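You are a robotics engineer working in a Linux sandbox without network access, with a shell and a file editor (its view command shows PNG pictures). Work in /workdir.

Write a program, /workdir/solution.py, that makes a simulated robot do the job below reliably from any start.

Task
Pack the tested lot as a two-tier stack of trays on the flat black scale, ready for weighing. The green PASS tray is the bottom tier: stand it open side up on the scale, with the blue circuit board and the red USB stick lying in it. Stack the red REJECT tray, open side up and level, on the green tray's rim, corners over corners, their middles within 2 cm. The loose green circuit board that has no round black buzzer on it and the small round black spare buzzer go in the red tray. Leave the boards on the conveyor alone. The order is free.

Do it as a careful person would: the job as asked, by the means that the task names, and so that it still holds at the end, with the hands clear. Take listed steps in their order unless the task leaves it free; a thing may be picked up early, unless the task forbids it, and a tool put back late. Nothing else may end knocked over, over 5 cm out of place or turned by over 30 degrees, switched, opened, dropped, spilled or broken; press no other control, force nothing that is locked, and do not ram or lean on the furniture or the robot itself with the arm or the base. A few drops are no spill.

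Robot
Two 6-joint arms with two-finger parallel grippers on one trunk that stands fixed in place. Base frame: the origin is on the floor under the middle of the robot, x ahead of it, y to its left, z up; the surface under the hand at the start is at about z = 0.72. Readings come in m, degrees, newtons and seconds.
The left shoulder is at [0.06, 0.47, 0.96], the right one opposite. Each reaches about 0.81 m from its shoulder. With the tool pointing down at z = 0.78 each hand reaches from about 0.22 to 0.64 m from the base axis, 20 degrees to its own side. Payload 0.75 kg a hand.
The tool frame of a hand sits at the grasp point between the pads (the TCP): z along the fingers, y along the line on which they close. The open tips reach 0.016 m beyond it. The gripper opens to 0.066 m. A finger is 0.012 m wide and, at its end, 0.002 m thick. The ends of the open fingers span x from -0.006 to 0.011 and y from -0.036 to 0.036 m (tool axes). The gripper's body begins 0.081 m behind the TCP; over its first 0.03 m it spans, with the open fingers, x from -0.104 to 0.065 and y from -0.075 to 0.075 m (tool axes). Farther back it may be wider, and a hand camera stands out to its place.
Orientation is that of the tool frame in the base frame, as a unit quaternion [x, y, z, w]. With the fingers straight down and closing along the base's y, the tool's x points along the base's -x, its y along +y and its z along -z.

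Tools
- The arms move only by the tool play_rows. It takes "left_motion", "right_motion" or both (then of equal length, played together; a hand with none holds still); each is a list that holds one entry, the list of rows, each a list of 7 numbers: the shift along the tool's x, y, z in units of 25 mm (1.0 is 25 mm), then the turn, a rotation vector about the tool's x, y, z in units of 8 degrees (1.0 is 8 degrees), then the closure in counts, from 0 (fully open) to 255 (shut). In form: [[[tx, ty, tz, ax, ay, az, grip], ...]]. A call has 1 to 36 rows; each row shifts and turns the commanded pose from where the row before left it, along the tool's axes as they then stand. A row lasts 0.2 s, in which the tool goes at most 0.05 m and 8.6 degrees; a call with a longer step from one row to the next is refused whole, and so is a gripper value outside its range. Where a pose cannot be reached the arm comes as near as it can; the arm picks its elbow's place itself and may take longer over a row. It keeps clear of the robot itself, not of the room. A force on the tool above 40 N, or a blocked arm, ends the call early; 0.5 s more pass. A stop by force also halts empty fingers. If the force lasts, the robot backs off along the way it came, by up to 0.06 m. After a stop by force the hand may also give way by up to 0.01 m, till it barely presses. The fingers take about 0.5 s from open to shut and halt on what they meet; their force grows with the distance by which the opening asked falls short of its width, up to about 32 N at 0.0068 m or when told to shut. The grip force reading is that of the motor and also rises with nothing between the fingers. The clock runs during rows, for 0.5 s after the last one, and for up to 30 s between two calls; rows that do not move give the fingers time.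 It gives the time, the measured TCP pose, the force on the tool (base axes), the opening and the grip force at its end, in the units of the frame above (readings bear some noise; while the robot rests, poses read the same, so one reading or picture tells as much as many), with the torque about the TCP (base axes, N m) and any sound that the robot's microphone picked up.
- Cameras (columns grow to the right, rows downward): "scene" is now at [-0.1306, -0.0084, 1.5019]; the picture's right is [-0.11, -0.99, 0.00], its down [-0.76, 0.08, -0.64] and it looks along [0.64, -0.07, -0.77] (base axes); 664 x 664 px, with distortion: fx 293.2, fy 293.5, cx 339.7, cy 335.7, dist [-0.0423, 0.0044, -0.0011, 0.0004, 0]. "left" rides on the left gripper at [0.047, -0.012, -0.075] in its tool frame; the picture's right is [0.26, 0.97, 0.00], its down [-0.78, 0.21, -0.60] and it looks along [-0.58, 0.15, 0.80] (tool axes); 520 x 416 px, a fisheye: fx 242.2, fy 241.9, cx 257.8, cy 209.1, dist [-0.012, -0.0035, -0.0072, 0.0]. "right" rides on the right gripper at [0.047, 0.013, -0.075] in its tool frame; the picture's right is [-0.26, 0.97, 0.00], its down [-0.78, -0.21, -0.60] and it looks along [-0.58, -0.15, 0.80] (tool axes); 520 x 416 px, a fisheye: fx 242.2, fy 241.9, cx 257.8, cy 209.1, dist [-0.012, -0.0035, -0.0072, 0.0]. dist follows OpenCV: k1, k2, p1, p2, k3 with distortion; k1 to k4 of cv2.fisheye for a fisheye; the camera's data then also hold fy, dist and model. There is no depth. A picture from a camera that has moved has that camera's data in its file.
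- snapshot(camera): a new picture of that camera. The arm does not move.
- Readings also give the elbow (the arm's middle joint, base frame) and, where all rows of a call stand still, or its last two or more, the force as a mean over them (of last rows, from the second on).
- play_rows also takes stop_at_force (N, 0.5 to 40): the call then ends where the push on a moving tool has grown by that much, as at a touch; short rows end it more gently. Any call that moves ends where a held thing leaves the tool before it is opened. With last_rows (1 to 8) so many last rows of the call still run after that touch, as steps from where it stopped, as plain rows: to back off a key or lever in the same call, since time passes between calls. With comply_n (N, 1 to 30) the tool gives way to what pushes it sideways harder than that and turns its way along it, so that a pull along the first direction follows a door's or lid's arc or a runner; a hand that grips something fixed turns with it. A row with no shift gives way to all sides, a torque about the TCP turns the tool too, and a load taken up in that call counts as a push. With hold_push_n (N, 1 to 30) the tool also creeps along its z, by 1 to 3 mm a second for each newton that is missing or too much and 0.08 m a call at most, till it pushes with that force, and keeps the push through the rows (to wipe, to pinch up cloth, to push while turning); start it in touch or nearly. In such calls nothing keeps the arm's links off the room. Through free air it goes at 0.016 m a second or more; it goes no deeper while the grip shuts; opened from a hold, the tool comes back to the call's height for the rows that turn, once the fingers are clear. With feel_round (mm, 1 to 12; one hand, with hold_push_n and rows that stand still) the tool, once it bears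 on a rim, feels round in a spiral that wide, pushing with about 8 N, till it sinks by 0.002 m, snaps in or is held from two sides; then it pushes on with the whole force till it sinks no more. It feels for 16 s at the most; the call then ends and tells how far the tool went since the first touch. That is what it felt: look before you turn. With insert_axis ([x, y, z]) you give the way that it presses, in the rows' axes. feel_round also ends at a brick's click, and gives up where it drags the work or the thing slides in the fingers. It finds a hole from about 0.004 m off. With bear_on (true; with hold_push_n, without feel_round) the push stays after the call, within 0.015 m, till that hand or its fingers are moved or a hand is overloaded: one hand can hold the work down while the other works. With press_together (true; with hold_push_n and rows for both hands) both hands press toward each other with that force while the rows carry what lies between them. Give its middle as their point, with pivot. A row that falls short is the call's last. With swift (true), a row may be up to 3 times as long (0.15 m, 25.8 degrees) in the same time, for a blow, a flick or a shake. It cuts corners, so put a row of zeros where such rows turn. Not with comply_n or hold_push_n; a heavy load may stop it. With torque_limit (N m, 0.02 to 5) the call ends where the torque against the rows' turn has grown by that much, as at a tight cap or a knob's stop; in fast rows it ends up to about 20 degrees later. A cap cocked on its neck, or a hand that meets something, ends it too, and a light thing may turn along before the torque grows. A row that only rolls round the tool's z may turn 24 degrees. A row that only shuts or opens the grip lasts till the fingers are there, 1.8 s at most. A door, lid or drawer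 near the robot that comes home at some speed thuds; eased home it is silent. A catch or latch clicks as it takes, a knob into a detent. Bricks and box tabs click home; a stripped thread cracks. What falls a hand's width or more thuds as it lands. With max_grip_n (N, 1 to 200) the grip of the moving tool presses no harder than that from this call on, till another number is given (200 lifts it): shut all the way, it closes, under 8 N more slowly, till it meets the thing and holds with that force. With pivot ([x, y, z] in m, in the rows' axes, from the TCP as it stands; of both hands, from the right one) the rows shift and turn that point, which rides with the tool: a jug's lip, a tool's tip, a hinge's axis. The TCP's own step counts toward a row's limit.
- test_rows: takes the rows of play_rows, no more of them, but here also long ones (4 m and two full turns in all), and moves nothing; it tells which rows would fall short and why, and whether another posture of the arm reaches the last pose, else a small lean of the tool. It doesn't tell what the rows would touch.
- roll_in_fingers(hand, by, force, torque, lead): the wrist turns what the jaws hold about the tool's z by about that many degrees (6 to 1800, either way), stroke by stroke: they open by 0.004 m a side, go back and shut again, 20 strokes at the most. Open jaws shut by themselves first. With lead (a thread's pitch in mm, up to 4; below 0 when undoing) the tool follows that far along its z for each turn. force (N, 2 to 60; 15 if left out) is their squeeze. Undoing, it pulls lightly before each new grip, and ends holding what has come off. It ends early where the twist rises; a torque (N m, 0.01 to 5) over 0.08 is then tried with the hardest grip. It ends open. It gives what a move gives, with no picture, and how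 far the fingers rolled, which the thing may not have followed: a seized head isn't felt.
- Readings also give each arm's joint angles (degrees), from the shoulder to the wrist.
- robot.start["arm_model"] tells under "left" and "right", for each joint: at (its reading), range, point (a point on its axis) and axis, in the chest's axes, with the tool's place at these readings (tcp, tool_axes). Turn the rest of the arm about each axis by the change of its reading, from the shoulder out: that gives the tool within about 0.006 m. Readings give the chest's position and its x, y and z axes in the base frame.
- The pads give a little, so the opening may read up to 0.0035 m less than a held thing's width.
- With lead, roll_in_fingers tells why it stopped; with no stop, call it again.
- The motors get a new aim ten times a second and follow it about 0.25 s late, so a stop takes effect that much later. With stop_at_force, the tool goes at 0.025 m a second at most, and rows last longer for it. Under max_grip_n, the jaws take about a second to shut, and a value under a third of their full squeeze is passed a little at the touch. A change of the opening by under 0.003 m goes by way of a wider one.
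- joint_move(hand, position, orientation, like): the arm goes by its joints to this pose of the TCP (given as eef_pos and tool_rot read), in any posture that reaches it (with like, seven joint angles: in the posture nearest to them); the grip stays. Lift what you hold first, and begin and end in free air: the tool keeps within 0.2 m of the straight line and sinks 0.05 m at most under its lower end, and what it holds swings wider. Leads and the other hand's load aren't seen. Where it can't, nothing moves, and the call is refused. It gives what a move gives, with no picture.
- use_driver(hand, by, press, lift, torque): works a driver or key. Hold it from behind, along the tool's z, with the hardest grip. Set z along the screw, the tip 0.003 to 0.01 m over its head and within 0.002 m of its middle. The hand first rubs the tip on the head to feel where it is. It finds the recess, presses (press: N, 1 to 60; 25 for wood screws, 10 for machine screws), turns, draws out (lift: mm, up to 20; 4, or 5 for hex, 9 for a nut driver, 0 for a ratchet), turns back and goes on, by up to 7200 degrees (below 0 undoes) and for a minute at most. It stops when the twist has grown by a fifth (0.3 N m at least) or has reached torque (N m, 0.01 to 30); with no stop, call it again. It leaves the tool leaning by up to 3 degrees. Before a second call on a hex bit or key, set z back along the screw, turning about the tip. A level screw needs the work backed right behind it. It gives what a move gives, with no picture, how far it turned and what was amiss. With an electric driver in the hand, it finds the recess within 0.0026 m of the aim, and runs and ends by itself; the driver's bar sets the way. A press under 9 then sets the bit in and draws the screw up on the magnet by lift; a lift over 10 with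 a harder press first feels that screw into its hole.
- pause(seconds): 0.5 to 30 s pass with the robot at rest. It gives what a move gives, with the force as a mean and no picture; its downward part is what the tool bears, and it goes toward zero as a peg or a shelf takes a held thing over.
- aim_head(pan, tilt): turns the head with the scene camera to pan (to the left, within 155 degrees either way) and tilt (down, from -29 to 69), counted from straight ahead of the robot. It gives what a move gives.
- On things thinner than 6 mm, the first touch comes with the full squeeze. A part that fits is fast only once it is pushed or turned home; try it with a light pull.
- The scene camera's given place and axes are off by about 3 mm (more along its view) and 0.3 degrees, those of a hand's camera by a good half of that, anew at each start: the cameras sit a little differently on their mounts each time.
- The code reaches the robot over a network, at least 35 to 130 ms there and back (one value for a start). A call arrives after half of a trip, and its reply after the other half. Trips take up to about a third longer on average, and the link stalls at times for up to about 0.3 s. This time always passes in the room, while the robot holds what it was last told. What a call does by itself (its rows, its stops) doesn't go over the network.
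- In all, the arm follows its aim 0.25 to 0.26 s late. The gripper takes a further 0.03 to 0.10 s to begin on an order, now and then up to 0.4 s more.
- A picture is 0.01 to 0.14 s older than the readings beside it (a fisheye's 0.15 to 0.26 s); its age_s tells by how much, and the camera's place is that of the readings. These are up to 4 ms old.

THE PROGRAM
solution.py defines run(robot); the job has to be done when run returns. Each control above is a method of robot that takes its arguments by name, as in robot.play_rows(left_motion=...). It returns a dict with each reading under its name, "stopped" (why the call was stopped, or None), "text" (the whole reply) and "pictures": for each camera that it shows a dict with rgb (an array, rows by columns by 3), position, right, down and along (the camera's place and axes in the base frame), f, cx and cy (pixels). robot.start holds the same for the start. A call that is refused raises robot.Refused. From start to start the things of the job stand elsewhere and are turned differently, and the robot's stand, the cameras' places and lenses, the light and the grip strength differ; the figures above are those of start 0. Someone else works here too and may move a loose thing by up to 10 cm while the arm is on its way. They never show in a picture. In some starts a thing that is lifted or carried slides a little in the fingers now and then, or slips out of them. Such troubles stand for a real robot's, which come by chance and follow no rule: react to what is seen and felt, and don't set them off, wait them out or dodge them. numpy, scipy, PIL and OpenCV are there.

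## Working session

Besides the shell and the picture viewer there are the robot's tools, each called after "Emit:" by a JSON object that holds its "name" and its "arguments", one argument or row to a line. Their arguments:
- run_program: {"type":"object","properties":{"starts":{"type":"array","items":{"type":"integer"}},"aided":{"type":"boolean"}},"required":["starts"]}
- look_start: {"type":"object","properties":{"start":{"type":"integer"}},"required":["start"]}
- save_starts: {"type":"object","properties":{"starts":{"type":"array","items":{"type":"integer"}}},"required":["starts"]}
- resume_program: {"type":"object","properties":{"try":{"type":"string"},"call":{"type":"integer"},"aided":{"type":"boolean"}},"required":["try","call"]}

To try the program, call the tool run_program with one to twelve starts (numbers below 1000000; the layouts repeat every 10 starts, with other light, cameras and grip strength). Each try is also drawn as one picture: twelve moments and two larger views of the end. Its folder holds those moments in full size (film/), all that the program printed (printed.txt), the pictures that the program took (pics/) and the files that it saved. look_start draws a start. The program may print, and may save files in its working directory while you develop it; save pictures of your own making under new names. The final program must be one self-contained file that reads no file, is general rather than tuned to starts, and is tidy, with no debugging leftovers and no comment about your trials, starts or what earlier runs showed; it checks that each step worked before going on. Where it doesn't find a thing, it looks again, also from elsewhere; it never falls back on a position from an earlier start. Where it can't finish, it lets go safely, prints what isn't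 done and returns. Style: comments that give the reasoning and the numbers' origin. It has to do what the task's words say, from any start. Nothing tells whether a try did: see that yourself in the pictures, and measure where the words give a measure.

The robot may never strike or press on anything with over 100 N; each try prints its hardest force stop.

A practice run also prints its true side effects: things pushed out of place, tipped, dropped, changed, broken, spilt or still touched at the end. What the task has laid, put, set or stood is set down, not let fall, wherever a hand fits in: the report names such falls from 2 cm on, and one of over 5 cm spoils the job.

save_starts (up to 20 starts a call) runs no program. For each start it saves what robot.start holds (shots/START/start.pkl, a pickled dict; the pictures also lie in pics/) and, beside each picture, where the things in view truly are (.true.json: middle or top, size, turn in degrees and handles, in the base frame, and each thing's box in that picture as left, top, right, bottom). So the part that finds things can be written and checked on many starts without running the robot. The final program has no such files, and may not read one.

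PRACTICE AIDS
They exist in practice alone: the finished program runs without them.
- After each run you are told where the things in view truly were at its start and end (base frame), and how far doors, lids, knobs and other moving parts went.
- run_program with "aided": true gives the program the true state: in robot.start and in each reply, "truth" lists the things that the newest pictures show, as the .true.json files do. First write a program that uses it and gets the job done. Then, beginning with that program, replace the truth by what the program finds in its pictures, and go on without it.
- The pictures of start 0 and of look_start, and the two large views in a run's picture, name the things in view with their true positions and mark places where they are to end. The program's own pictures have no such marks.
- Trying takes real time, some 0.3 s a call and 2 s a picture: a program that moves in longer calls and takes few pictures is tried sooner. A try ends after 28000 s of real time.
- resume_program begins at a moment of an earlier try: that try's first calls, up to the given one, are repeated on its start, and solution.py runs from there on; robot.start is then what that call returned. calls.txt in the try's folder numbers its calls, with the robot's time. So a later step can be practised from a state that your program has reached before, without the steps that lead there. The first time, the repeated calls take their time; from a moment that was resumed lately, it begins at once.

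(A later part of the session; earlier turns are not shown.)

Emit:
{"name": "run_program", "arguments": {
  "starts": [104,94,102,106,107,108,109,114,112,111],
  "aided": true
}}

```text
start 104: the program ran to its end; ended at 579 s after 291 calls; force stops 0; side effects: none; picture: runs/027_start104/film.png
truly, at the start (base frame, m): pass tray middle [0.38, 0.154, 0.737], turned -90.0 degrees; kitchen scale pan top [0.428, -0.046, 0.738], turned -90.0 degrees; circuit board middle [0.495, 0.171, 0.727], turned 0.0 degrees; pass tray top [0.38, 0.154, 0.723], turned -90.0 degrees; usb stick middle [0.571, -0.342, 0.724], turned 155.0 degrees; reject tray middle [0.36, -0.314, 0.737], turned -90.0 degrees; circuit board without a buzzer middle [0.414, 0.321, 0.726], turned 144.0 degrees; reject tray top [0.36, -0.314, 0.723], turned -90.0 degrees; spare buzzer middle [0.55, -0.109, 0.725], turned -87.0 degrees; kitchen scale tare button middle [0.324, -0.101, 0.739], slid to -0.0 (shut 0.0, open 0.002); kitchen scale middle [0.41, -0.046, 0.729], turned -90.0 degrees; number five board carrier middle [0.63, 0.004, 0.733], turned 0.0 degrees; black stop button middle [0.6, 0.33, 0.779], slid to -0.0 (shut 0.0, open 0.005); right switch lead middle [0.774, -0.233, 0.853]; right cylinder cable middle [0.782, -0.191, 0.851]
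truly, at the end (base frame, m): pass tray middle [0.418, -0.04, 0.755], turned -90.0 degrees; kitchen scale pan top [0.428, -0.046, 0.738], turned -90.0 degrees; pass tray top [0.418, -0.04, 0.741], turned -90.0 degrees; reject tray middle [0.417, -0.042, 0.79], turned 91.0 degrees; circuit board without a buzzer middle [0.419, -0.024, 0.783], turned -179.0 degrees; reject tray top [0.417, -0.042, 0.776], turned 91.0 degrees; spare buzzer middle [0.452, -0.085, 0.782], turned 47.0 degrees; station selector middle [0.6, 0.455, 0.784], turned to 60.0 degrees (shut 0.0, open 120.0); kitchen scale tare button middle [0.324, -0.101, 0.739], slid to -0.0 (shut 0.0, open 0.002); green start button middle [0.6, 0.39, 0.779], slid to -0.0 (shut 0.0, open 0.005); speed dial middle [0.6, 0.525, 0.784], turned to 60.0 degrees (shut 0.0, open 120.0); black stop button middle [0.6, 0.33, 0.779], slid to -0.0 (shut 0.0, open 0.005); direction switch middle [0.6, 0.595, 0.784], turned to 90.0 degrees (shut 0.0, open 90.0); kitchen scale middle [0.41, -0.046, 0.729], turned -90.0 degrees; red emergency stop middle [0.695, 0.335, 0.799], slid to 0.0 (shut 0.0, open 0.008)
truly, parts that move: kitchen scale tare button slides from 0 (shut) to 2 (open) mm: -0 at the start, -0 to -0 on the way, -0 at the end; black stop button slides from 0 (shut) to 5 (open) mm: -0 at the start, -0 to -0 on the way, -0 at the end; station selector turns from 0 (shut) to 120 (open) degrees: 60 at the start, 60 to 60 on the way, 60 at the end; green start button slides from 0 (shut) to 5 (open) mm: -0 at the start, -0 to -0 on the way, -0 at the end; speed dial turns from 0 (shut) to 120 (open) degrees: 60 at the start, 60 to 60 on the way, 60 at the end; direction switch turns from 0 (shut) to 90 (open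) degrees: 90 at the start, 90 to 90 on the way, 90 at the end; red emergency stop slides from 0 (shut) to 8 (open) mm: 0 at the start, 0 to 0 on the way, 0 at the end; right near clamp jaw slides from 0 (shut) to 60 (open) mm: 0.3 at the start, 0.3 to 0.3 on the way, 0.3 at the end
Trying again, as a move was stopped in row 10 (left hand): the held thing left the tool; the commanded pose is now the measured one.
Trying again, as the fingers missed the buzzer.

start 94: the program ran to its end; ended at 687 s after 324 calls; force stops 0; side effects: none; picture: runs/027_start94/film.png
truly, at the start (base frame, m): pass tray middle [0.38, 0.154, 0.737], turned -90.0 degrees; kitchen scale pan top [0.428, -0.046, 0.738], turned -90.0 degrees; circuit board middle [0.495, 0.171, 0.727], turned 0.0 degrees; pass tray top [0.38, 0.154, 0.723], turned -90.0 degrees; usb stick middle [0.571, -0.342, 0.724], turned 155.0 degrees; reject tray middle [0.36, -0.314, 0.737], turned -90.0 degrees; circuit board without a buzzer middle [0.414, 0.321, 0.726], turned 144.0 degrees; reject tray top [0.36, -0.314, 0.723], turned -90.0 degrees; spare buzzer middle [0.55, -0.109, 0.725], turned -87.0 degrees; kitchen scale tare button middle [0.324, -0.101, 0.739], slid to -0.0 (shut 0.0, open 0.002); kitchen scale middle [0.41, -0.046, 0.729], turned -90.0 degrees; black stop button middle [0.6, 0.33, 0.779], slid to -0.0 (shut 0.0, open 0.005); green start button middle [0.6, 0.39, 0.779], slid to -0.0 (shut 0.0, open 0.005); red emergency stop middle [0.695, 0.335, 0.799], slid to 0.0 (shut 0.0, open 0.008); number five board carrier middle [0.63, 0.004, 0.733], turned 0.0 degrees; station selector middle [0.6, 0.455, 0.784], turned to 60.0 degrees (shut 0.0, open 120.0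)
truly, at the end (base frame, m): pass tray middle [0.426, -0.052, 0.755], turned -88.0 degrees; kitchen scale pan top [0.428, -0.046, 0.738], turned -90.0 degrees; pass tray top [0.426, -0.052, 0.741], turned -88.0 degrees; reject tray middle [0.427, -0.051, 0.79], turned -89.0 degrees; circuit board without a buzzer middle [0.427, -0.031, 0.783], turned -179.0 degrees; reject tray top [0.427, -0.051, 0.776], turned -89.0 degrees; spare buzzer middle [0.444, -0.089, 0.782], turned -84.0 degrees; kitchen scale tare button middle [0.324, -0.101, 0.739], slid to -0.0 (shut 0.0, open 0.002); station selector middle [0.6, 0.455, 0.784], turned to 60.0 degrees (shut 0.0, open 120.0); green start button middle [0.6, 0.39, 0.779], slid to -0.0 (shut 0.0, open 0.005); speed dial middle [0.6, 0.525, 0.784], turned to 60.0 degrees (shut 0.0, open 120.0); black stop button middle [0.6, 0.33, 0.779], slid to -0.0 (shut 0.0, open 0.005); direction switch middle [0.6, 0.595, 0.784], turned to 90.0 degrees (shut 0.0, open 90.0); kitchen scale middle [0.41, -0.046, 0.729], turned -90.0 degrees
truly, parts that move: kitchen scale tare button slides from 0 (shut) to 2 (open) mm: -0 at the start, -0 to -0 on the way, -0 at the end; black stop button slides from 0 (shut) to 5 (open) mm: -0 at the start, -0 to -0 on the way, -0 at the end; green start button slides from 0 (shut) to 5 (open) mm: -0 at the start, -0 to -0 on the way, -0 at the end; red emergency stop slides from 0 (shut) to 8 (open) mm: 0 at the start, 0 to 0 on the way, 0 at the end; station selector turns from 0 (shut) to 120 (open) degrees: 60 at the start, 60 to 60 on the way, 60 at the end; speed dial turns from 0 (shut) to 120 (open) degrees: 60 at the start, 60 to 60 on the way, 60 at the end; direction switch turns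 from 0 (shut) to 90 (open) degrees: 90 at the start, 90 to 90 on the way, 90 at the end
Trying again, as the left arm cannot reach far enough.
Trying again, as something is in the way of the buzzer.

start 102: the program ran to its end; ended at 425 s after 211 calls; force stops 0; side effects: none; picture: runs/027_start102/film.png
truly, at the start (base frame, m): pass tray middle [0.294, 0.134, 0.737], turned -89.0 degrees; kitchen scale pan top [0.378, -0.082, 0.738], turned -90.0 degrees; circuit board middle [0.457, 0.101, 0.727], turned 148.0 degrees; pass tray top [0.294, 0.134, 0.723], turned -89.0 degrees; usb stick middle [0.575, -0.283, 0.724], turned -105.0 degrees; reject tray middle [0.365, -0.406, 0.737], turned -90.0 degrees; circuit board without a buzzer middle [0.407, 0.346, 0.726], turned -90.0 degrees; reject tray top [0.365, -0.406, 0.723], turned -90.0 degrees; kitchen scale tare button middle [0.274, -0.137, 0.739], slid to -0.0 (shut 0.0, open 0.002); kitchen scale middle [0.36, -0.082, 0.729], turned -90.0 degrees; right switch lead middle [0.724, -0.283, 0.853]; right cylinder cable middle [0.732, -0.241, 0.851]; black stop button middle [0.55, 0.28, 0.779], slid to -0.0 (shut 0.0, open 0.005); right fibre loop middle [0.74, -0.34, 0.829]; number five board carrier middle [0.58, -0.032, 0.733], turned 0.0 degrees; right near clamp jaw middle [0.789, -0.265, 0.87], slid to 0.0003 (shut 0.0, open 0.06)
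truly, at the end (base frame, m): pass tray middle [0.374, -0.088, 0.755], turned -90.0 degrees; kitchen scale pan top [0.378, -0.082, 0.738], turned -90.0 degrees; pass tray top [0.374, -0.088, 0.741], turned -90.0 degrees; reject tray middle [0.374, -0.089, 0.79], turned 90.0 degrees; circuit board without a buzzer middle [0.372, -0.072, 0.783], turned 179.0 degrees; reject tray top [0.374, -0.089, 0.776], turned 90.0 degrees; spare buzzer middle [0.365, -0.13, 0.782], turned 20.0 degrees; station selector middle [0.55, 0.405, 0.784], turned to 60.0 degrees (shut 0.0, open 120.0); speed dial middle [0.55, 0.475, 0.784], turned to 60.0 degrees (shut 0.0, open 120.0); kitchen scale tare button middle [0.274, -0.137, 0.739], slid to -0.0 (shut 0.0, open 0.002); direction switch middle [0.55, 0.545, 0.784], turned to 90.0 degrees (shut 0.0, open 90.0); green start button middle [0.55, 0.34, 0.779], slid to -0.0 (shut 0.0, open 0.005); black stop button middle [0.55, 0.28, 0.779], slid to -0.0 (shut 0.0, open 0.005); kitchen scale middle [0.36, -0.082, 0.729], turned -90.0 degrees; red emergency stop middle [0.645, 0.285, 0.799], slid to 0.0 (shut 0.0, open 0.008); blue spot switch middle [0.645, 0.615, 0.784], turned to 90.0 degrees (shut 0.0, open 90.0)
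truly, parts that move: kitchen scale tare button slides from 0 (shut) to 2 (open) mm: -0 at the start, -0 to -0 on the way, -0 at the end; black stop button slides from 0 (shut) to 5 (open) mm: -0 at the start, -0 to -0 on the way, -0 at the end; right near clamp jaw slides from 0 (shut) to 60 (open) mm: 0.3 at the start, 0.3 to 0.3 on the way, 0.3 at the end; speed dial turns from 0 (shut) to 120 (open) degrees: 60 at the start, 60 to 60 on the way, 60 at the end; station selector turns from 0 (shut) to 120 (open) degrees: 60 at the start, 60 to 60 on the way, 60 at the end; direction switch turns from 0 (shut) to 90 (open) degrees: 90 at the start, 90 to 90 on the way, 90 at the end; green start button slides from 0 (shut) to 5 (open) mm: -0 at the start, -0 to -0 on the way, -0 at the end; main switch turns from 0 (shut) to 90 (open) degrees: 90 at the start, 90 to 90 on the way, 90 at the end

start 106: the program ran to its end; ended at 439 s after 229 calls; force stops 0; side effects: none; picture: runs/027_start106/film.png
truly, at the start (base frame, m): pass tray middle [0.383, 0.231, 0.737], turned 100.0 degrees; kitchen scale pan top [0.428, 0.041, 0.738], turned -90.0 degrees; circuit board middle [0.546, 0.221, 0.727], turned 145.0 degrees; pass tray top [0.383, 0.231, 0.723], turned 100.0 degrees; usb stick middle [0.52, -0.351, 0.724], turned -8.0 degrees; reject tray middle [0.377, -0.272, 0.737], turned -90.0 degrees; circuit board without a buzzer middle [0.473, 0.396, 0.726], turned -7.0 degrees; reject tray top [0.377, -0.272, 0.723], turned -90.0 degrees; spare buzzer middle [0.526, -0.144, 0.725], turned 100.0 degrees; kitchen scale tare button middle [0.324, -0.014, 0.739], slid to -0.0 (shut 0.0, open 0.002); black stop button middle [0.6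, 0.33, 0.779], slid to -0.0 (shut 0.0, open 0.005); kitchen scale middle [0.41, 0.041, 0.729], turned -90.0 degrees; green start button middle [0.6, 0.39, 0.779], slid to -0.0 (shut 0.0, open 0.005); red emergency stop middle [0.695, 0.335, 0.799], slid to 0.0 (shut 0.0, open 0.008); station selector middle [0.6, 0.455, 0.784], turned to 60.0 degrees (shut 0.0, open 120.0); left switch lead middle [0.774, 0.267, 0.853]
truly, at the end (base frame, m): pass tray middle [0.421, 0.042, 0.755], turned 91.0 degrees; kitchen scale pan top [0.428, 0.041, 0.738], turned -90.0 degrees; pass tray top [0.421, 0.042, 0.741], turned 91.0 degrees; reject tray middle [0.42, 0.041, 0.79], turned -89.0 degrees; circuit board without a buzzer middle [0.423, 0.064, 0.783], turned 1.0 degrees; reject tray top [0.42, 0.041, 0.776], turned -89.0 degrees; spare buzzer middle [0.408, 0.002, 0.782], turned 132.0 degrees; station selector middle [0.6, 0.455, 0.784], turned to 60.0 degrees (shut 0.0, open 120.0); green start button middle [0.6, 0.39, 0.779], slid to -0.0 (shut 0.0, open 0.005); speed dial middle [0.6, 0.525, 0.784], turned to 60.0 degrees (shut 0.0, open 120.0); black stop button middle [0.6, 0.33, 0.779], slid to -0.0 (shut 0.0, open 0.005); direction switch middle [0.6, 0.595, 0.784], turned to 90.0 degrees (shut 0.0, open 90.0); kitchen scale tare button middle [0.324, -0.014, 0.739], slid to -0.0 (shut 0.0, open 0.002); red emergency stop middle [0.695, 0.335, 0.799], slid to 0.0 (shut 0.0, open 0.008)
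truly, parts that move: kitchen scale tare button slides from 0 (shut) to 2 (open) mm: -0 at the start, -0 to -0 on the way, -0 at the end; black stop button slides from 0 (shut) to 5 (open) mm: -0 at the start, -0 to -0 on the way, -0 at the end; green start button slides from 0 (shut) to 5 (open) mm: -0 at the start, -0 to -0 on the way, -0 at the end; red emergency stop slides from 0 (shut) to 8 (open) mm: 0 at the start, 0 to 0 on the way, 0 at the end; station selector turns from 0 (shut) to 120 (open) degrees: 60 at the start, 60 to 60 on the way, 60 at the end; speed dial turns from 0 (shut) to 120 (open) degrees: 60 at the start, 60 to 60 on the way, 60 at the end; direction switch turns from 0 (shut) to 90 (open) degrees: 90 at the start, 90 to 90 on the way, 90 at the end; main switch turns from 0 (shut) to 90 (open) degrees: 90 at the start, 90 to 90 on the way, 90 at the end

start 107: the program ran to its end; ended at 414 s after 216 calls; force stops 0; side effects: none; picture: runs/027_start107/film.png
truly, at the start (base frame, m): pass tray middle [0.363, 0.213, 0.737], turned -174.0 degrees; kitchen scale pan top [0.378, -0.116, 0.738], turned -90.0 degrees; circuit board middle [0.468, 0.099, 0.727], turned 90.0 degrees; pass tray top [0.363, 0.213, 0.723], turned -174.0 degrees; usb stick middle [0.514, -0.249, 0.724], turned -29.0 degrees; reject tray middle [0.346, -0.367, 0.737], turned -90.0 degrees; circuit board without a buzzer middle [0.368, 0.357, 0.726], turned 174.0 degrees; reject tray top [0.346, -0.367, 0.723], turned -90.0 degrees; spare buzzer middle [0.462, -0.26, 0.725], turned 29.0 degrees; kitchen scale middle [0.36, -0.116, 0.729], turned -90.0 degrees; kitchen scale tare button middle [0.274, -0.171, 0.739], slid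 to -0.0 (shut 0.0, open 0.002); number five board carrier middle [0.58, -0.066, 0.733], turned 0.0 degrees; right cylinder cable middle [0.732, -0.241, 0.851]; black stop button middle [0.55, 0.28, 0.779], slid to -0.0 (shut 0.0, open 0.005); right amplifier lead middle [0.736, -0.107, 0.814]; right switch lead middle [0.724, -0.283, 0.853]
truly, at the end (base frame, m): pass tray middle [0.371, -0.121, 0.755], turned 90.0 degrees; kitchen scale pan top [0.378, -0.116, 0.738], turned -90.0 degrees; pass tray top [0.371, -0.121, 0.741], turned 90.0 degrees; reject tray middle [0.368, -0.122, 0.79], turned 90.0 degrees; circuit board without a buzzer middle [0.369, -0.102, 0.783], turned 179.0 degrees; reject tray top [0.368, -0.122, 0.776], turned 90.0 degrees; spare buzzer middle [0.354, -0.162, 0.782], turned 59.0 degrees; station selector middle [0.55, 0.405, 0.784], turned to 60.0 degrees (shut 0.0, open 120.0); kitchen scale tare button middle [0.274, -0.171, 0.739], slid to -0.0 (shut 0.0, open 0.002); speed dial middle [0.55, 0.475, 0.784], turned to 60.0 degrees (shut 0.0, open 120.0); green start button middle [0.55, 0.34, 0.779], slid to -0.0 (shut 0.0, open 0.005); direction switch middle [0.55, 0.545, 0.784], turned to 90.0 degrees (shut 0.0, open 90.0); black stop button middle [0.55, 0.28, 0.779], slid to -0.0 (shut 0.0, open 0.005); kitchen scale middle [0.36, -0.116, 0.729], turned -90.0 degrees; red emergency stop middle [0.645, 0.285, 0.799], slid to 0.0 (shut 0.0, open 0.008)
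truly, parts that move: kitchen scale tare button slides from 0 (shut) to 2 (open) mm: -0 at the start, -0 to -0 on the way, -0 at the end; black stop button slides from 0 (shut) to 5 (open) mm: -0 at the start, -0 to -0 on the way, -0 at the end; station selector turns from 0 (shut) to 120 (open) degrees: 60 at the start, 60 to 60 on the way, 60 at the end; speed dial turns from 0 (shut) to 120 (open) degrees: 60 at the start, 60 to 60 on the way, 60 at the end; direction switch turns from 0 (shut) to 90 (open) degrees: 90 at the start, 90 to 90 on the way, 90 at the end; green start button slides from 0 (shut) to 5 (open) mm: -0 at the start, -0 to -0 on the way, -0 at the end; red emergency stop slides from 0 (shut) to 8 (open) mm: 0 at the start, 0 to 0 on the way, 0 at the end; right near clamp jaw slides from 0 (shut) to 60 (open) mm: 0.3 at the start, 0.3 to 0.3 on the way, 0.3 at the end

start 108: the program ran to its end; ended at 462 s after 235 calls; force stops 0; side effects: none; picture: runs/027_start108/film.png
truly, at the start (base frame, m): pass tray middle [0.298, 0.158, 0.737], turned 100.0 degrees; kitchen scale pan top [0.407, -0.05, 0.738], turned -90.0 degrees; circuit board middle [0.483, 0.155, 0.727], turned 113.0 degrees; pass tray top [0.298, 0.158, 0.723], turned 100.0 degrees; usb stick middle [0.465, -0.292, 0.724], turned -174.0 degrees; reject tray middle [0.299, -0.365, 0.737], turned -90.0 degrees; circuit board without a buzzer middle [0.455, 0.359, 0.726], turned -85.0 degrees; reject tray top [0.299, -0.365, 0.723], turned -90.0 degrees; spare buzzer middle [0.537, -0.135, 0.725], turned 171.0 degrees; kitchen scale tare button middle [0.303, -0.105, 0.739], slid to -0.0 (shut 0.0, open 0.002); kitchen scale middle [0.389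, -0.05, 0.729], turned -90.0 degrees; black stop button middle [0.55, 0.28, 0.779], slid to -0.0 (shut 0.0, open 0.005); green start button middle [0.55, 0.34, 0.779], slid to -0.0 (shut 0.0, open 0.005); red emergency stop middle [0.645, 0.285, 0.799], slid to 0.0 (shut 0.0, open 0.008); station selector middle [0.55, 0.405, 0.784], turned to 60.0 degrees (shut 0.0, open 120.0); number five board carrier middle [0.609, 0.0, 0.733], turned 0.0 degrees
truly, at the end (base frame, m): pass tray middle [0.394, -0.049, 0.755], turned 89.0 degrees; kitchen scale pan top [0.407, -0.05, 0.738], turned -90.0 degrees; pass tray top [0.394, -0.049, 0.741], turned 89.0 degrees; reject tray middle [0.395, -0.048, 0.79], turned 89.0 degrees; circuit board without a buzzer middle [0.4, -0.029, 0.783], turned 179.0 degrees; reject tray top [0.395, -0.048, 0.776], turned 89.0 degrees; spare buzzer middle [0.406, -0.085, 0.782], turned 171.0 degrees; station selector middle [0.55, 0.405, 0.784], turned to 60.0 degrees (shut 0.0, open 120.0); speed dial middle [0.55, 0.475, 0.784], turned to 60.0 degrees (shut 0.0, open 120.0); green start button middle [0.55, 0.34, 0.779], slid to -0.0 (shut 0.0, open 0.005); direction switch middle [0.55, 0.545, 0.784], turned to 90.0 degrees (shut 0.0, open 90.0); black stop button middle [0.55, 0.28, 0.779], slid to -0.0 (shut 0.0, open 0.005); kitchen scale tare button middle [0.303, -0.105, 0.739], slid to -0.0 (shut 0.0, open 0.002); red emergency stop middle [0.645, 0.285, 0.799], slid to 0.0 (shut 0.0, open 0.008); kitchen scale middle [0.389, -0.05, 0.729], turned -90.0 degrees; blue spot switch middle [0.645, 0.615, 0.784], turned to 90.0 degrees (shut 0.0, open 90.0)
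truly, parts that move: kitchen scale tare button slides from 0 (shut) to 2 (open) mm: -0 at the start, -0 to -0 on the way, -0 at the end; black stop button slides from 0 (shut) to 5 (open) mm: -0 at the start, -0 to -0 on the way, -0 at the end; green start button slides from 0 (shut) to 5 (open) mm: -0 at the start, -0 to -0 on the way, -0 at the end; red emergency stop slides from 0 (shut) to 8 (open) mm: 0 at the start, 0 to 0 on the way, 0 at the end; station selector turns from 0 (shut) to 120 (open) degrees: 60 at the start, 60 to 60 on the way, 60 at the end; speed dial turns from 0 (shut) to 120 (open) degrees: 60 at the start, 60 to 60 on the way, 60 at the end; direction switch turns from 0 (shut) to 90 (open) degrees: 90 at the start, 90 to 90 on the way, 90 at the end; main switch turns from 0 (shut) to 90 (open) degrees: 90 at the start, 90 to 90 on the way, 90 at the end

start 109: the program ran to its end; ended at 437 s after 224 calls; force stops 0; side effects: none; picture: runs/027_start109/film.png
truly, at the start (base frame, m): pass tray middle [0.347, 0.221, 0.737], turned -107.0 degrees; kitchen scale pan top [0.395, 0.0, 0.738], turned -90.0 degrees; circuit board middle [0.597, 0.196, 0.727], turned -130.0 degrees; pass tray top [0.347, 0.221, 0.723], turned -107.0 degrees; usb stick middle [0.568, -0.347, 0.724], turned 168.0 degrees; reject tray middle [0.36, -0.296, 0.737], turned -90.0 degrees; circuit board without a buzzer middle [0.477, 0.331, 0.726], turned 7.0 degrees; reject tray top [0.36, -0.296, 0.723], turned -90.0 degrees; spare buzzer middle [0.401, -0.111, 0.725], turned 0.0 degrees; black stop button middle [0.6, 0.33, 0.779], slid to -0.0 (shut 0.0, open 0.005); green start button middle [0.6, 0.39, 0.779], slid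 to -0.0 (shut 0.0, open 0.005); station selector middle [0.6, 0.455, 0.784], turned to 60.0 degrees (shut 0.0, open 120.0); kitchen scale middle [0.377, 0.0, 0.729], turned -90.0 degrees; kitchen scale tare button middle [0.291, -0.055, 0.739], slid to -0.0 (shut 0.0, open 0.002); red emergency stop middle [0.695, 0.335, 0.799], slid to 0.0 (shut 0.0, open 0.008); speed dial middle [0.6, 0.525, 0.784], turned to 60.0 degrees (shut 0.0, open 120.0)
truly, at the end (base frame, m): pass tray middle [0.393, 0.0, 0.755], turned -89.0 degrees; kitchen scale pan top [0.395, 0.0, 0.738], turned -90.0 degrees; pass tray top [0.393, 0.0, 0.741], turned -89.0 degrees; reject tray middle [0.392, 0.002, 0.79], turned -89.0 degrees; circuit board without a buzzer middle [0.392, 0.022, 0.783], turned 1.0 degrees; reject tray top [0.392, 0.002, 0.776], turned -89.0 degrees; spare buzzer middle [0.404, -0.037, 0.782], turned -2.0 degrees; station selector middle [0.6, 0.455, 0.784], turned to 60.0 degrees (shut 0.0, open 120.0); green start button middle [0.6, 0.39, 0.779], slid to -0.0 (shut 0.0, open 0.005); speed dial middle [0.6, 0.525, 0.784], turned to 60.0 degrees (shut 0.0, open 120.0); black stop button middle [0.6, 0.33, 0.779], slid to -0.0 (shut 0.0, open 0.005); kitchen scale tare button middle [0.291, -0.055, 0.739], slid to -0.0 (shut 0.0, open 0.002); direction switch middle [0.6, 0.595, 0.784], turned to 90.0 degrees (shut 0.0, open 90.0)
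truly, parts that move: black stop button slides from 0 (shut) to 5 (open) mm: -0 at the start, -0 to -0 on the way, -0 at the end; green start button slides from 0 (shut) to 5 (open) mm: -0 at the start, -0 to -0 on the way, -0 at the end; station selector turns from 0 (shut) to 120 (open) degrees: 60 at the start, 60 to 60 on the way, 60 at the end; kitchen scale tare button slides from 0 (shut) to 2 (open) mm: -0 at the start, -0 to -0 on the way, -0 at the end; red emergency stop slides from 0 (shut) to 8 (open) mm: 0 at the start, 0 to 0 on the way, 0 at the end; speed dial turns from 0 (shut) to 120 (open) degrees: 60 at the start, 60 to 60 on the way, 60 at the end; direction switch turns from 0 (shut) to 90 (open) degrees: 90 at the start, 90 to 90 on the way, 90 at the end; main switch turns from 0 (shut) to 90 (open) degrees: 90 at the start, 90 to 90 on the way, 90 at the end

start 114: the program ran to its end; ended at 464 s after 236 calls; force stops 0; side effects: none; picture: runs/027_start114/film.png
truly, at the start (base frame, m): pass tray middle [0.38, 0.154, 0.737], turned -90.0 degrees; kitchen scale pan top [0.428, -0.046, 0.738], turned -90.0 degrees; circuit board middle [0.495, 0.171, 0.727], turned 0.0 degrees; pass tray top [0.38, 0.154, 0.723], turned -90.0 degrees; usb stick middle [0.571, -0.342, 0.724], turned 155.0 degrees; reject tray middle [0.36, -0.314, 0.737], turned -90.0 degrees; circuit board without a buzzer middle [0.414, 0.321, 0.726], turned 144.0 degrees; reject tray top [0.36, -0.314, 0.723], turned -90.0 degrees; kitchen scale middle [0.41, -0.046, 0.729], turned -90.0 degrees; kitchen scale tare button middle [0.324, -0.101, 0.739], slid to -0.0 (shut 0.0, open 0.002); black stop button middle [0.6, 0.33, 0.779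], slid to -0.0 (shut 0.0, open 0.005); number five board carrier middle [0.63, 0.004, 0.733], turned 0.0 degrees; green start button middle [0.6, 0.39, 0.779], slid to -0.0 (shut 0.0, open 0.005); red emergency stop middle [0.695, 0.335, 0.799], slid to 0.0 (shut 0.0, open 0.008); station selector middle [0.6, 0.455, 0.784], turned to 60.0 degrees (shut 0.0, open 120.0); left second amplifier lead middle [0.791, 0.133, 0.846]
truly, at the end (base frame, m): pass tray middle [0.423, -0.048, 0.755], turned -88.0 degrees; kitchen scale pan top [0.428, -0.046, 0.738], turned -90.0 degrees; pass tray top [0.423, -0.048, 0.741], turned -88.0 degrees; reject tray middle [0.419, -0.06, 0.79], turned -86.0 degrees; circuit board without a buzzer middle [0.415, -0.038, 0.783], turned -176.0 degrees; reject tray top [0.419, -0.06, 0.776], turned -86.0 degrees; spare buzzer middle [0.434, -0.098, 0.782], turned -171.0 degrees; station selector middle [0.6, 0.455, 0.784], turned to 60.0 degrees (shut 0.0, open 120.0); kitchen scale tare button middle [0.324, -0.101, 0.739], slid to -0.0 (shut 0.0, open 0.002); green start button middle [0.6, 0.39, 0.779], slid to -0.0 (shut 0.0, open 0.005); speed dial middle [0.6, 0.525, 0.784], turned to 60.0 degrees (shut 0.0, open 120.0); black stop button middle [0.6, 0.33, 0.779], slid to -0.0 (shut 0.0, open 0.005); direction switch middle [0.6, 0.595, 0.784], turned to 90.0 degrees (shut 0.0, open 90.0); kitchen scale middle [0.41, -0.046, 0.729], turned -90.0 degrees
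truly, parts that move: kitchen scale tare button slides from 0 (shut) to 2 (open) mm: -0 at the start, -0 to -0 on the way, -0 at the end; black stop button slides from 0 (shut) to 5 (open) mm: -0 at the start, -0 to -0 on the way, -0 at the end; green start button slides from 0 (shut) to 5 (open) mm: -0 at the start, -0 to -0 on the way, -0 at the end; red emergency stop slides from 0 (shut) to 8 (open) mm: 0 at the start, 0 to 0 on the way, 0 at the end; station selector turns from 0 (shut) to 120 (open) degrees: 60 at the start, 60 to 60 on the way, 60 at the end; speed dial turns from 0 (shut) to 120 (open) degrees: 60 at the start, 60 to 60 on the way, 60 at the end; direction switch turns from 0 (shut) to 90 (open) degrees: 90 at the start, 90 to 90 on the way, 90 at the end; main switch turns from 0 (shut) to 90 (open) degrees: 90 at the start, 90 to 90 on the way, 90 at the end

start 112: the program ran to its end; ended at 436 s after 215 calls; force stops 0; side effects: none; picture: runs/027_start112/film.png
truly, at the start (base frame, m): pass tray middle [0.294, 0.134, 0.737], turned -89.0 degrees; kitchen scale pan top [0.378, -0.082, 0.738], turned -90.0 degrees; circuit board middle [0.457, 0.101, 0.727], turned 148.0 degrees; pass tray top [0.294, 0.134, 0.723], turned -89.0 degrees; usb stick middle [0.575, -0.283, 0.724], turned -105.0 degrees; reject tray middle [0.365, -0.406, 0.737], turned -90.0 degrees; circuit board without a buzzer middle [0.407, 0.346, 0.726], turned -90.0 degrees; reject tray top [0.365, -0.406, 0.723], turned -90.0 degrees; spare buzzer middle [0.565, -0.17, 0.725], turned -38.0 degrees; black stop button middle [0.55, 0.28, 0.779], slid to -0.0 (shut 0.0, open 0.005); green start button middle [0.55, 0.34, 0.779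], slid to -0.0 (shut 0.0, open 0.005); kitchen scale tare button middle [0.274, -0.137, 0.739], slid to -0.0 (shut 0.0, open 0.002); kitchen scale middle [0.36, -0.082, 0.729], turned -90.0 degrees; red emergency stop middle [0.645, 0.285, 0.799], slid to 0.0 (shut 0.0, open 0.008); station selector middle [0.55, 0.405, 0.784], turned to 60.0 degrees (shut 0.0, open 120.0); left switch lead middle [0.724, 0.217, 0.853]
truly, at the end (base frame, m): pass tray middle [0.372, -0.084, 0.755], turned -90.0 degrees; kitchen scale pan top [0.378, -0.082, 0.738], turned -90.0 degrees; pass tray top [0.372, -0.084, 0.741], turned -90.0 degrees; reject tray middle [0.371, -0.084, 0.79], turned 90.0 degrees; circuit board without a buzzer middle [0.372, -0.064, 0.783], turned -180.0 degrees; reject tray top [0.371, -0.084, 0.776], turned 90.0 degrees; spare buzzer middle [0.361, -0.122, 0.782], turned 22.0 degrees; station selector middle [0.55, 0.405, 0.784], turned to 60.0 degrees (shut 0.0, open 120.0); speed dial middle [0.55, 0.475, 0.784], turned to 60.0 degrees (shut 0.0, open 120.0); green start button middle [0.55, 0.34, 0.779], slid to -0.0 (shut 0.0, open 0.005); kitchen scale tare button middle [0.274, -0.137, 0.739], slid to -0.0 (shut 0.0, open 0.002); direction switch middle [0.55, 0.545, 0.784], turned to 90.0 degrees (shut 0.0, open 90.0); black stop button middle [0.55, 0.28, 0.779], slid to -0.0 (shut 0.0, open 0.005); kitchen scale middle [0.36, -0.082, 0.729], turned -90.0 degrees; red emergency stop middle [0.645, 0.285, 0.799], slid to 0.0 (shut 0.0, open 0.008); blue spot switch middle [0.645, 0.615, 0.784], turned to 90.0 degrees (shut 0.0, open 90.0)
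truly, parts that move: black stop button slides from 0 (shut) to 5 (open) mm: -0 at the start, -0 to -0 on the way, -0 at the end; green start button slides from 0 (shut) to 5 (open) mm: -0 at the start, -0 to -0 on the way, -0 at the end; kitchen scale tare button slides from 0 (shut) to 2 (open) mm: -0 at the start, -0 to -0 on the way, -0 at the end; red emergency stop slides from 0 (shut) to 8 (open) mm: 0 at the start, 0 to 0 on the way, 0 at the end; station selector turns from 0 (shut) to 120 (open) degrees: 60 at the start, 60 to 60 on the way, 60 at the end; speed dial turns from 0 (shut) to 120 (open) degrees: 60 at the start, 60 to 60 on the way, 60 at the end; direction switch turns from 0 (shut) to 90 (open) degrees: 90 at the start, 90 to 90 on the way, 90 at the end; main switch turns from 0 (shut) to 90 (open) degrees: 90 at the start, 90 to 90 on the way, 90 at the end

start 111: the program ran to its end; ended at 501 s after 239 calls; force stops 0; side effects: none; picture: runs/027_start111/film.png
truly, at the start (base frame, m): pass tray middle [0.354, 0.275, 0.737], turned -91.0 degrees; kitchen scale pan top [0.428, 0.056, 0.738], turned -90.0 degrees; circuit board middle [0.486, 0.192, 0.727], turned 86.0 degrees; pass tray top [0.354, 0.275, 0.723], turned -91.0 degrees; usb stick middle [0.46, -0.325, 0.724], turned -70.0 degrees; reject tray middle [0.35, -0.175, 0.737], turned -90.0 degrees; circuit board without a buzzer middle [0.341, 0.479, 0.726], turned 156.0 degrees; reject tray top [0.35, -0.175, 0.723], turned -90.0 degrees; spare buzzer middle [0.465, -0.251, 0.725], turned -47.0 degrees; kitchen scale tare button middle [0.324, 0.001, 0.739], slid to -0.0 (shut 0.0, open 0.002); kitchen scale middle [0.41, 0.056, 0.729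], turned -90.0 degrees; black stop button middle [0.6, 0.33, 0.779], slid to -0.0 (shut 0.0, open 0.005); green start button middle [0.6, 0.39, 0.779], slid to -0.0 (shut 0.0, open 0.005); number five board carrier middle [0.63, 0.106, 0.733], turned 0.0 degrees; station selector middle [0.6, 0.455, 0.784], turned to 60.0 degrees (shut 0.0, open 120.0); red emergency stop middle [0.695, 0.335, 0.799], slid to 0.0 (shut 0.0, open 0.008)
truly, at the end (base frame, m): pass tray middle [0.424, 0.054, 0.755], turned -91.0 degrees; kitchen scale pan top [0.428, 0.056, 0.738], turned -90.0 degrees; pass tray top [0.424, 0.054, 0.741], turned -91.0 degrees; usb stick middle [0.415, 0.013, 0.746], turned 0.0 degrees; reject tray middle [0.42, 0.055, 0.79], turned -92.0 degrees; circuit board without a buzzer middle [0.423, 0.073, 0.783], turned 179.0 degrees; reject tray top [0.42, 0.055, 0.776], turned -92.0 degrees; spare buzzer middle [0.408, 0.015, 0.782], turned -33.0 degrees; station selector middle [0.6, 0.455, 0.784], turned to 60.0 degrees (shut 0.0, open 120.0); green start button middle [0.6, 0.39, 0.779], slid to -0.0 (shut 0.0, open 0.005); speed dial middle [0.6, 0.525, 0.784], turned to 60.0 degrees (shut 0.0, open 120.0); black stop button middle [0.6, 0.33, 0.779], slid to -0.0 (shut 0.0, open 0.005); direction switch middle [0.6, 0.595, 0.784], turned to 90.0 degrees (shut 0.0, open 90.0); kitchen scale tare button middle [0.324, 0.001, 0.739], slid to -0.0 (shut 0.0, open 0.002)
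truly, parts that move: kitchen scale tare button slides from 0 (shut) to 2 (open) mm: -0 at the start, -0 to -0 on the way, -0 at the end; black stop button slides from 0 (shut) to 5 (open) mm: -0 at the start, -0 to -0 on the way, -0 at the end; green start button slides from 0 (shut) to 5 (open) mm: -0 at the start, -0 to -0 on the way, -0 at the end; station selector turns from 0 (shut) to 120 (open) degrees: 60 at the start, 60 to 60 on the way, 60 at the end; red emergency stop slides from 0 (shut) to 8 (open) mm: 0 at the start, 0 to 0 on the way, 0 at the end; speed dial turns from 0 (shut) to 120 (open) degrees: 60 at the start, 60 to 60 on the way, 60 at the end; direction switch turns from 0 (shut) to 90 (open) degrees: 90 at the start, 90 to 90 on the way, 90 at the end; main switch turns from 0 (shut) to 90 (open) degrees: 90 at the start, 90 to 90 on the way, 90 at the end
Trying again, as a move was stopped in row 11 (left hand): the held thing left the tool; the commanded pose is now the measured one.
```

```bash
cd /workdir && for s in 104 94 114; do echo == $s; sed -n '/STACKED/,$p' runs/027_start$s/log.txt | grep -v "stands\|survey" | cut -c1-170 | awk '/PLAN green board/{exit} {print}'; done
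```

```text
== 104
[185] STACKED [-1.6  0.9 35.  -0.   0. ] true [ 2. -1. 35.  0.] tilt 0
[187]   refit red tray 1.00 108 [ 0.3 -0.7 -0.  -0.   0.   0. ] err [ 0.6 -0.4 -0.  -0.2  0. ]
[187] PLAN buzzer right lean 14 [-2.5  1.5 17.5] spot [ 41. -12.]
[190] see right red tray True  0.89 1.00 [0.5 0.6] err [ 0.6 -0.4 -0.  -0.2  0. ] shift [-6.5 -0.9  3.2] [ 4.7  3.8 -3.2]
[193] see right buzzer True  0.33 1.00 [2.6 2.4] err [-7.3 -2.4 -2.9 -3.   0. ]
[195]   refit buzzer 1.00 24 [ 0.6  1.9 -1.4  0.3 -0.   0. ] err [-6.7 -0.5 -4.3 -3.   0.3]
[201] touch right over 8.6 hand-goal [ 0.4  1.4  8.6  0.3 -0.4 -0.2] deficits [-3.2  0.2  2.7  5.3]
[209] touch right over -0.2 hand-goal [-0.2 -0.5 -0.3 -0.2  0.3 -0.1] deficits [ 0.5  1.9 -0.1  0.   1.9  4.3]
[210] TROUBLE the fingers missed the buzzer
[215]   refit red tray 1.00 108 [ 0.7  0.7  0.  -0.   0.   0.3] err [ 0.3 -0.7 -0.   0.1  0. ]
[215] PLAN buzzer right lean 35 [ 0.   8.4 17.7] spot [41. 12.]
[217] see right red tray True  0.88 1.00 [0.5 0.7] err [ 0.2 -0.7 -0.   0.1  0. ] shift [0.1 1.1 9.1] [ 5.1  3.2 -3.2]
[220] see right buzzer True  0.48 1.00 [2.5 3. ] err [ 4.4  8.6  5.8 43.   0. ]
[222]   refit buzzer 1.00 24 [-0.3  1.   3.4 -0.1 -0.2  0. ] err [ 4.1  9.6  9.3 43.   0.2]
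[229] touch right over 3.4 hand-goal [-0.4  0.4  3.5  0.  -0.3  0.4] deficits [-0.4  0.7 -3.3  0.5 -0.2]
[236] touch right over 0.1 hand-goal [ 1.   0.3  0.  -0.1 -0.4 -0.6] deficits [-1.2  0.7 -1.8  1.2  3.3]
[237] picked buzzer gap 11.5
[239]   refit buzzer 1.00 8 [-2.2 -1.3  1.3  0.2  0.   0. ] err [ 1.2 10.7 15.5 44.2  0.5]
[239]   refit red tray 0.18 5 [ 13.3 -22.   31.   -0.1  -0.1  -9.3] err None
[241] see right red tray True  0.36 0.77 [1.  2.8] err [20.4  5.3  0.9  0.6  0. ] shift [0.1 1.1 9.1] [ 5.1  3.2 -3.2]
[249] touch right over 15.6 hand-goal [ 3.5  4.4 15.6  0.4 -0.9  0.5] deficits [ 3.8  6.   8.6 11.1]
[254] see right red tray True  0.92 1.00 [0.5 0.6] err [18.4  4.3 -0.  -0.4  0. ] shift [17.8  5.4  9.2] [ 5.3  3.1 -3.2]
[254] see right buzzer True  0.84 1.00 [2.8 2.6] err [18.   3.8 -3.2 43.6  0. ]
[254] LAID buzzer red tray seat [43.8 34.2  3.   0.   0. ] true [-43.6 -34.2   4.  -44. ] tilt 0
[256]   refit red tray 1.00 108 [-17.5  -4.3   0.   -0.    0.    0.2] err [ 0.9  0.  -0.  -0.3  0. ]
== 94
[155] STACKED [ 1.  -0.8 35.   0.1  0. ] true [-2.  0. 35.  0.] tilt 0
[157]   refit red tray 1.00 108 [-1.8 -1.1  0.  -0.   0.  -0. ] err [ 9.1  4.2 -0.  -0.2  0. ]
[160] SOUGHT buzzer None [ 8.2  6.7  0.  87.   0. ] true tilt 0 z [0.72, 0.73]
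[160] PLAN buzzer right lean 28 [-0.  -6.6 17.9] spot [-41.   0.]
[162] see right red tray True  0.83 1.00 [0.5 0.8] err [ 9.1  4.2 -0.  -0.2  0. ] shift [ 7.6  3.6 11.5] [ 5.3  2.3 -3. ]
[165] see right buzzer True ASTRAY 0.38 1.00 [2.9 2.4] err [ 0.6 10.1 -3.1 87.   0. ]
[167]   refit buzzer 1.00 24 [-0.3  0.5  0.2 -0.  -0.2  0. ] err [ 0.4 10.5 -2.8 87.   0.2]
[174] touch right over 6.8 hand-goal [ 3.8  1.8  6.9  0.6 -0.8 -0.8] deficits [-2.4  2.9  2.1  3.2  5.2]
[182] touch right over -0.7 hand-goal [ 0.2 -0.9 -0.6  0.1  0.  -0.2] deficits [ 2.2  1.8 -0.9  0.1  1.3  3.8]
[183] picked buzzer gap 11.3
[186]   refit buzzer 0.30 3 [-7.6  5.8  0.7  0.  -0.  -0. ] err None
[186]   refit red tray 0.58 19 [ 15.2 -50.9  31.5   1.2  -0.4   0.5] err [ 11.6 -45.  -14.7   0.6   1. ]
[193] touch right over 18.8 hand-goal [ 4.3  3.5 20.3  0.2 -1.2  0. ] deficits [ 7.8  9.6 12.  14.3]
[193] TROUBLE something is in the way of the buzzer
[200] touch right over 30.9 hand-goal [ 2.6  1.  28.1  0.4 -1.2 -0.5] deficits [ 2.3 -3.2  2.3  4.9]
[205] TRUE MOVE reject tray [  4. -23.   0.] tilt 0
[205]   refit red tray 0.97 105 [ 1.4 25.9  0.   0.   0.   3. ] err [9.  3.9 0.  0.6 0. ]
[210] SOUGHT red tray None [15.9 11.2 10.   1.1  1.7] true tilt 0 z [0.773, 0.808]
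[210] PLAN red tray right lean -0 [-78.5  -1.   29. ] spot [0. 0.]
[212] see right red tray True ASTRAY 0.81 1.00 [0.5 0.6] err [11.4  5.7  3.7 -0.3  0. ] shift [ 7.6  3.6 11.5] [ 5.3  2.3 -3. ]
[215]   refit red tray 1.00 49 [-2.1 -0.9  2.2  0.2 -0.7  2. ] err [9.4 4.8 5.9 1.7 0.8]
[219] picked red tray gap 2.2
[222] see left green tray True  0.92 1.00 [0.5 0.9] err [ 6.3  1.1 -0.  -0.2  0. ] shift [ 7.1  3.8 -5.4] [ 0.7 -1.5 -3.7]
[222] see left blue board True  0.69 0.95 [1.6 2.3] err [ 6.9  1.6  2.9 -0.9  0. ]
[222] see left USB stick True  0.99 1.00 [3.  2.8] err [13.1  1.7  1.7 -0.6  0. ]
[224]   refit red tray 1.00 68 [-3.8 -3.4 -8.5 -1.5 -0.4 -2. ] err [ 6.8  1.1  1.5 -0.9  1.6]
[224]    stack off [-5.5 -6.  11.5 -1.6 -0.2 -1.7] true [-6. -6. 10. -1.  0.] 1
[226]   refit red tray 1.00 68 [-0.  -0.1  0.6 -0.   0.3  0.2] err [ 6.2  1.7  0.4 -0.3  0.4]
[226]    stack off [-0.1  0.6 17.4 -0.2  0.4 -0.1] true [ 0.  0. 17.  0.  0.] 1
[228]   refit red tray 1.00 68 [ 0.3 -0.2  0.1  0.1  0.3 -0.1] err [ 6.4  1.6  0.3 -0.7  0.2]
[228]    stack off [ 2.   0.5 12.3 -0.   0.2 -0.4] true [ 2.  0. 12.  0.  0.] 0
[236] touch right over -0.1 hand-goal [-0.1  1.  -0.2  0.3 -0.3  0.1] deficits [ 0.3  0.7 -0.3  0.3 -0.3  1.9  3.9]
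[237]   refit red tray 1.00 66 [ 0.2  0.   0.2 -0.2  0.1 -0.2] err [ 6.5  1.3  0.4 -0.3  0.3]
[237]    stack off [ 0.2  1.2  0.4  0.1 -0.3 -0.1] true [ 0.  1.  0. -1.  0.] 1
[242]   refit red tray 1.00 105 [ 0.5  1.3 -0.7 -0.  -0.2 -0. ] err [ 5.8  1.4 -0.7 -0.2  0.2]
[242]    stack off [ 0.5  1.3 -0.7 -0.  -0.2 -0. ] true [ 1.  1.  0. -1.  0.] 0
[242] STACKED [ 1.3 -0.5 35.  -0.   0. ] true [-1.  1. 35. -1.] tilt 0
[244]   refit red tray 1.00 108 [ 2.4  2.1  0.  -0.   0.   0.9] err [8.2 3.5 0.  0.7 0. ]
[247] SOUGHT buzzer None [ 5.4  6.   0.  86.6  0. ] true tilt 0 z [0.72, 0.73]
[247] PLAN buzzer right lean -14 [-2.4 -4.2 17. ] spot [-41.  12.]
[250] see right red tray True  0.73 1.00 [0.6 0.6] err [ 8.2  3.5 -0.   0.7  0. ] shift [4.1 2.9 5.3] [ 4.3  3.9 -2.7]
[254] see right buzzer True ASTRAY 0.26 1.00 [2.3 2.5] err [ 0.6  4.6 -3.  86.6  0. ]
[254] PLAN buzzer right lean -14 [-0.  -4.8 17. ] spot [-41. -12.]
[258] see right buzzer True ASTRAY 0.24 1.00 [2.5 2.3] err [-0.1  3.5 -2.2 86.6  0. ]
[260]   refit buzzer 1.00 24 [ 0.2  0.2 -1.7 -0.6  1.2 -0. ] err [ 0.2  3.8 -4.  86.6  1.3]
[267] touch right over 3.2 hand-goal [ 0.5  1.1  3.6 -0.2  0.2  0.2] deficits [-0.5 -0.4 -5.4 -3.  -0.3]
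[268] picked buzzer gap 11.3
[270]   refit buzzer 0.40 2 [ 2.2  1.9  0.   0.   0.1 -0. ] err [ 2.   3.7 -0.3 85.8  0.5]
[270]   refit red tray 1.00 47 [-7.5 -0.3 -3.5 -0.2 -0.   1.3] err [ 0.6  3.2 -3.5  2.   0.2]
[280] touch right over 0.9 hand-goal [ 2.4  2.1  1.3  0.3 -0.9 -0.1] deficits [ 0.4 -1.3 -0.7 -0.4 -0.1  1.6  3.9]
[285] see right red tray True  0.85 1.00 [0.5 0.8] err [ 0.6  3.2 -0.   2.   0. ] shift [ 1.1  2.5 11.2] [ 5.2  2.7 -1.6]
[285] see right buzzer True  0.82 1.00 [2.6 2.5] err [ 2.4  2.7 -4.2 87.   0. ]
[285] LAID buzzer red tray seat [-39.4 -16.7   3.   90.    0. ] true [38.3 16.3  4.   5. ] tilt 0
[287]   refit red tray 1.00 108 [ 7.6  0.8  0.  -0.   0.  -1.4] err [8.3 4.  0.  0.6 0. ]
== 114
[165] STACKED [-1.1  0.7 35.   0.   0. ] true [ 1. -1. 35.  0.] tilt 0
[167]   refit red tray 0.98 106 [-1.3 -1.4  0.  -0.   0.  -0.6] err [ 4.6  3.1 -0.   0.4  0. ]
[170] SOUGHT buzzer None [10.7 11.5  0.  87.   0. ] true tilt 0 z [0.72, 0.73]
[170] PLAN buzzer right lean 35 [-0.  -8.4 17.7] spot [-41. -12.]
[172] see right red tray True  0.81 1.00 [0.5 0.7] err [ 4.6  3.1 -0.   0.4  0. ] shift [2.5 4.4 8.9] [ 5.1  3.  -3.1]
[176] see right buzzer True ASTRAY 0.42 1.00 [2.9 2.4] err [-4.2 10.5 -2.7 87.   0. ]
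[178]   refit buzzer 1.00 24 [-1.2  1.9  0.5  0.1  0.3 -0. ] err [-5.4 12.4 -2.2 87.   0.3]
[186] touch right over 2.0 hand-goal [ 1.6  1.   1.9  0.1 -0.4  0. ] deficits [-3.4  0.1 -0.6 -0.5  1.7  3.9]
[187] picked buzzer gap 11.6
[189]   refit buzzer 0.31 5 [-7.5 -1.6 -1.   0.1  0.1  0. ] err None
[189]   refit red tray 0.11 2 [ 17.9  12.   29.   -0.3   0.  -15.1] err [ 4.7  0.9 -7.5  1.8  1. ]
[196] touch right over 15.0 hand-goal [ 2.6  3.8 14.8  0.8 -1.3  0.4] deficits [ 3.4  5.5  8.1 10.5]
[201] TRUE MOVE reject tray [ -2. -14.   0.] tilt 0
[201] see right red tray True  0.94 1.00 [0.5 0.7] err [ 6.7 14.9 -0.  -2.2  0. ] shift [ 5.1 16.   8.8] [ 5.2  3.2 -5.6]
[201] see right buzzer True  0.85 1.00 [2.7 2.4] err [ 5.4 12.5 -3.9 82.8  0. ]
[201] LAID buzzer red tray seat [-40.8 -12.4   3.    0.    0. ] true [ 39.   12.3   4.  -85. ] tilt 0
[203]   refit red tray 0.98 106 [ -2.9 -11.3   0.    0.    0.    2.5] err [ 3.9  3.6 -0.   0.3  0. ]
```

```bash
cd /workdir && ls runs/027_start114 && for f in runs/0[12]*/log.txt; do awk -v f=$f '/picked/{p=$3" "$4} /LAID|STACKED/{l=l" "$3} /held thing left|slipped out/{if($2=="TROUBLE")print p, f, "after:", l}' $f; done | sort | cut -c1-120; ls -d runs/0[12]*/ | wc -l
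```

```text
calls.txt
cases.pkl
film
film.png
log.txt
pics
printed.txt
solution.py
blue board runs/022_start94/log.txt after:  green USB
blue board runs/025_start104/log.txt after:  green USB
blue board runs/025_start93/log.txt after:  green USB
green board runs/011_start56/log.txt after:  buzzer green USB blue [-0.5
green board runs/011_start59/log.txt after:  buzzer green USB blue [
green board runs/021_start82/log.txt after:  buzzer green USB blue [-0.3
green board runs/021_start82/log.txt after:  buzzer green USB blue [-0.3
green board runs/021_start84/log.txt after:  buzzer green USB blue [
green tray runs/011_start43/log.txt after:  buzzer
green tray runs/014_start62/log.txt after:  buzzer
green tray runs/015_start61/log.txt after: 
green tray runs/015_start66/log.txt after: 
green tray runs/015_start67/log.txt after: 
green tray runs/015_start69/log.txt after:  green
green tray runs/017_start69/log.txt after: 
green tray runs/025_start102/log.txt after: 
green tray runs/027_start104/log.txt after: 
green tray runs/027_start111/log.txt after: 
red tray runs/011_start52/log.txt after:  buzzer green USB blue
red tray runs/014_start62/log.txt after:  buzzer green green USB
red tray runs/015_start61/log.txt after:  green buzzer USB
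red tray runs/015_start69/log.txt after:  green green blue USB
red tray runs/021_start86/log.txt after:  buzzer green USB blue
red tray runs/025_start105/log.txt after:  green USB blue
110
```

```bash
cd /workdir && for f in runs/02[0-7]*/log.txt; do awk -v f=$f '/PLAN buzzer/{l=$4" "$6; n=0} /picked buzzer/{n=1} /touch/{if(n==1){o=$5;n=2}} /LAID buzzer|TROUBLE/{if(l!=""){s=f; sub(/.*start/,"",s); sub(/\/.*/,"",s); print "L" s%10, s, l, "layover", o, ($2=="TROUBLE"?$0:""); l=""; o=""}}' $f; done | sort | cut -c1-100
```

```text
L0 100 right 21 layover -9.1 
L0 80 right -28 layover -1.1 
L0 90 right 14 layover -6.0 
L1 101 right 7 layover -0.4 
L1 111 right 7 layover 6.8 
L1 81 right -14 layover -3.1 
L1 91 right 7 layover -1.8 
L2 102 right 7 layover -0.4 
L2 112 right 7 layover 0.6 
L2 82 right -28 layover 2.2 
L2 92 right 14 layover -1.9 
L3 103 right 21 layover -7.2 
L3 83 right 21 layover -0.1 
L3 93 right 14 layover -2.3 
L3 93 right 14 layover -2.9 
L4 104 right 14 layover  [210] TROUBLE the fingers missed the buzzer
L4 104 right 21 layover  [182] TROUBLE the fingers missed the buzzer
L4 104 right 35 layover 15.6 
L4 104 right 35 layover 9.8 
L4 104 right 42 layover  [215] TROUBLE the buzzer does not lie still
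L4 114 right 35 layover 15.0 
L4 64 right 21 layover 7.0 
L4 84 right 14 layover 3.9 
L4 94 right -14 layover 0.9 
L4 94 right 21 layover 11.3 
L4 94 right 28 layover 18.8 [193] TROUBLE something is in the way of the buzzer
L5 105 right -14 layover -1.3 
L5 85 right -14 layover -0.2 
L5 95 right -14 layover -3.1 
L6 106 right 7 layover 2.4 
L6 1236 right -14 layover -0.5 
L6 1236 right -14 layover -1.4 
L6 86 right -14 layover 1.2 
L6 96 right -0 layover -3.7 
L7 107 right 7 layover -1.2 
L7 87 right -14 layover -1.8 
L7 97 right -14 layover -2.2 
L7 97 right -14 layover -2.5 
L8 108 right 7 layover 2.0 
L8 1238 right -14 layover -2.5 
L8 1238 right -14 layover 0.5 
L8 88 right -14 layover -1.3 
L8 98 right 7 layover -0.4 
L9 109 right 7 layover 1.9 
L9 89 right -7 layover -3.7 
L9 99 right 14 layover -3.2 
```

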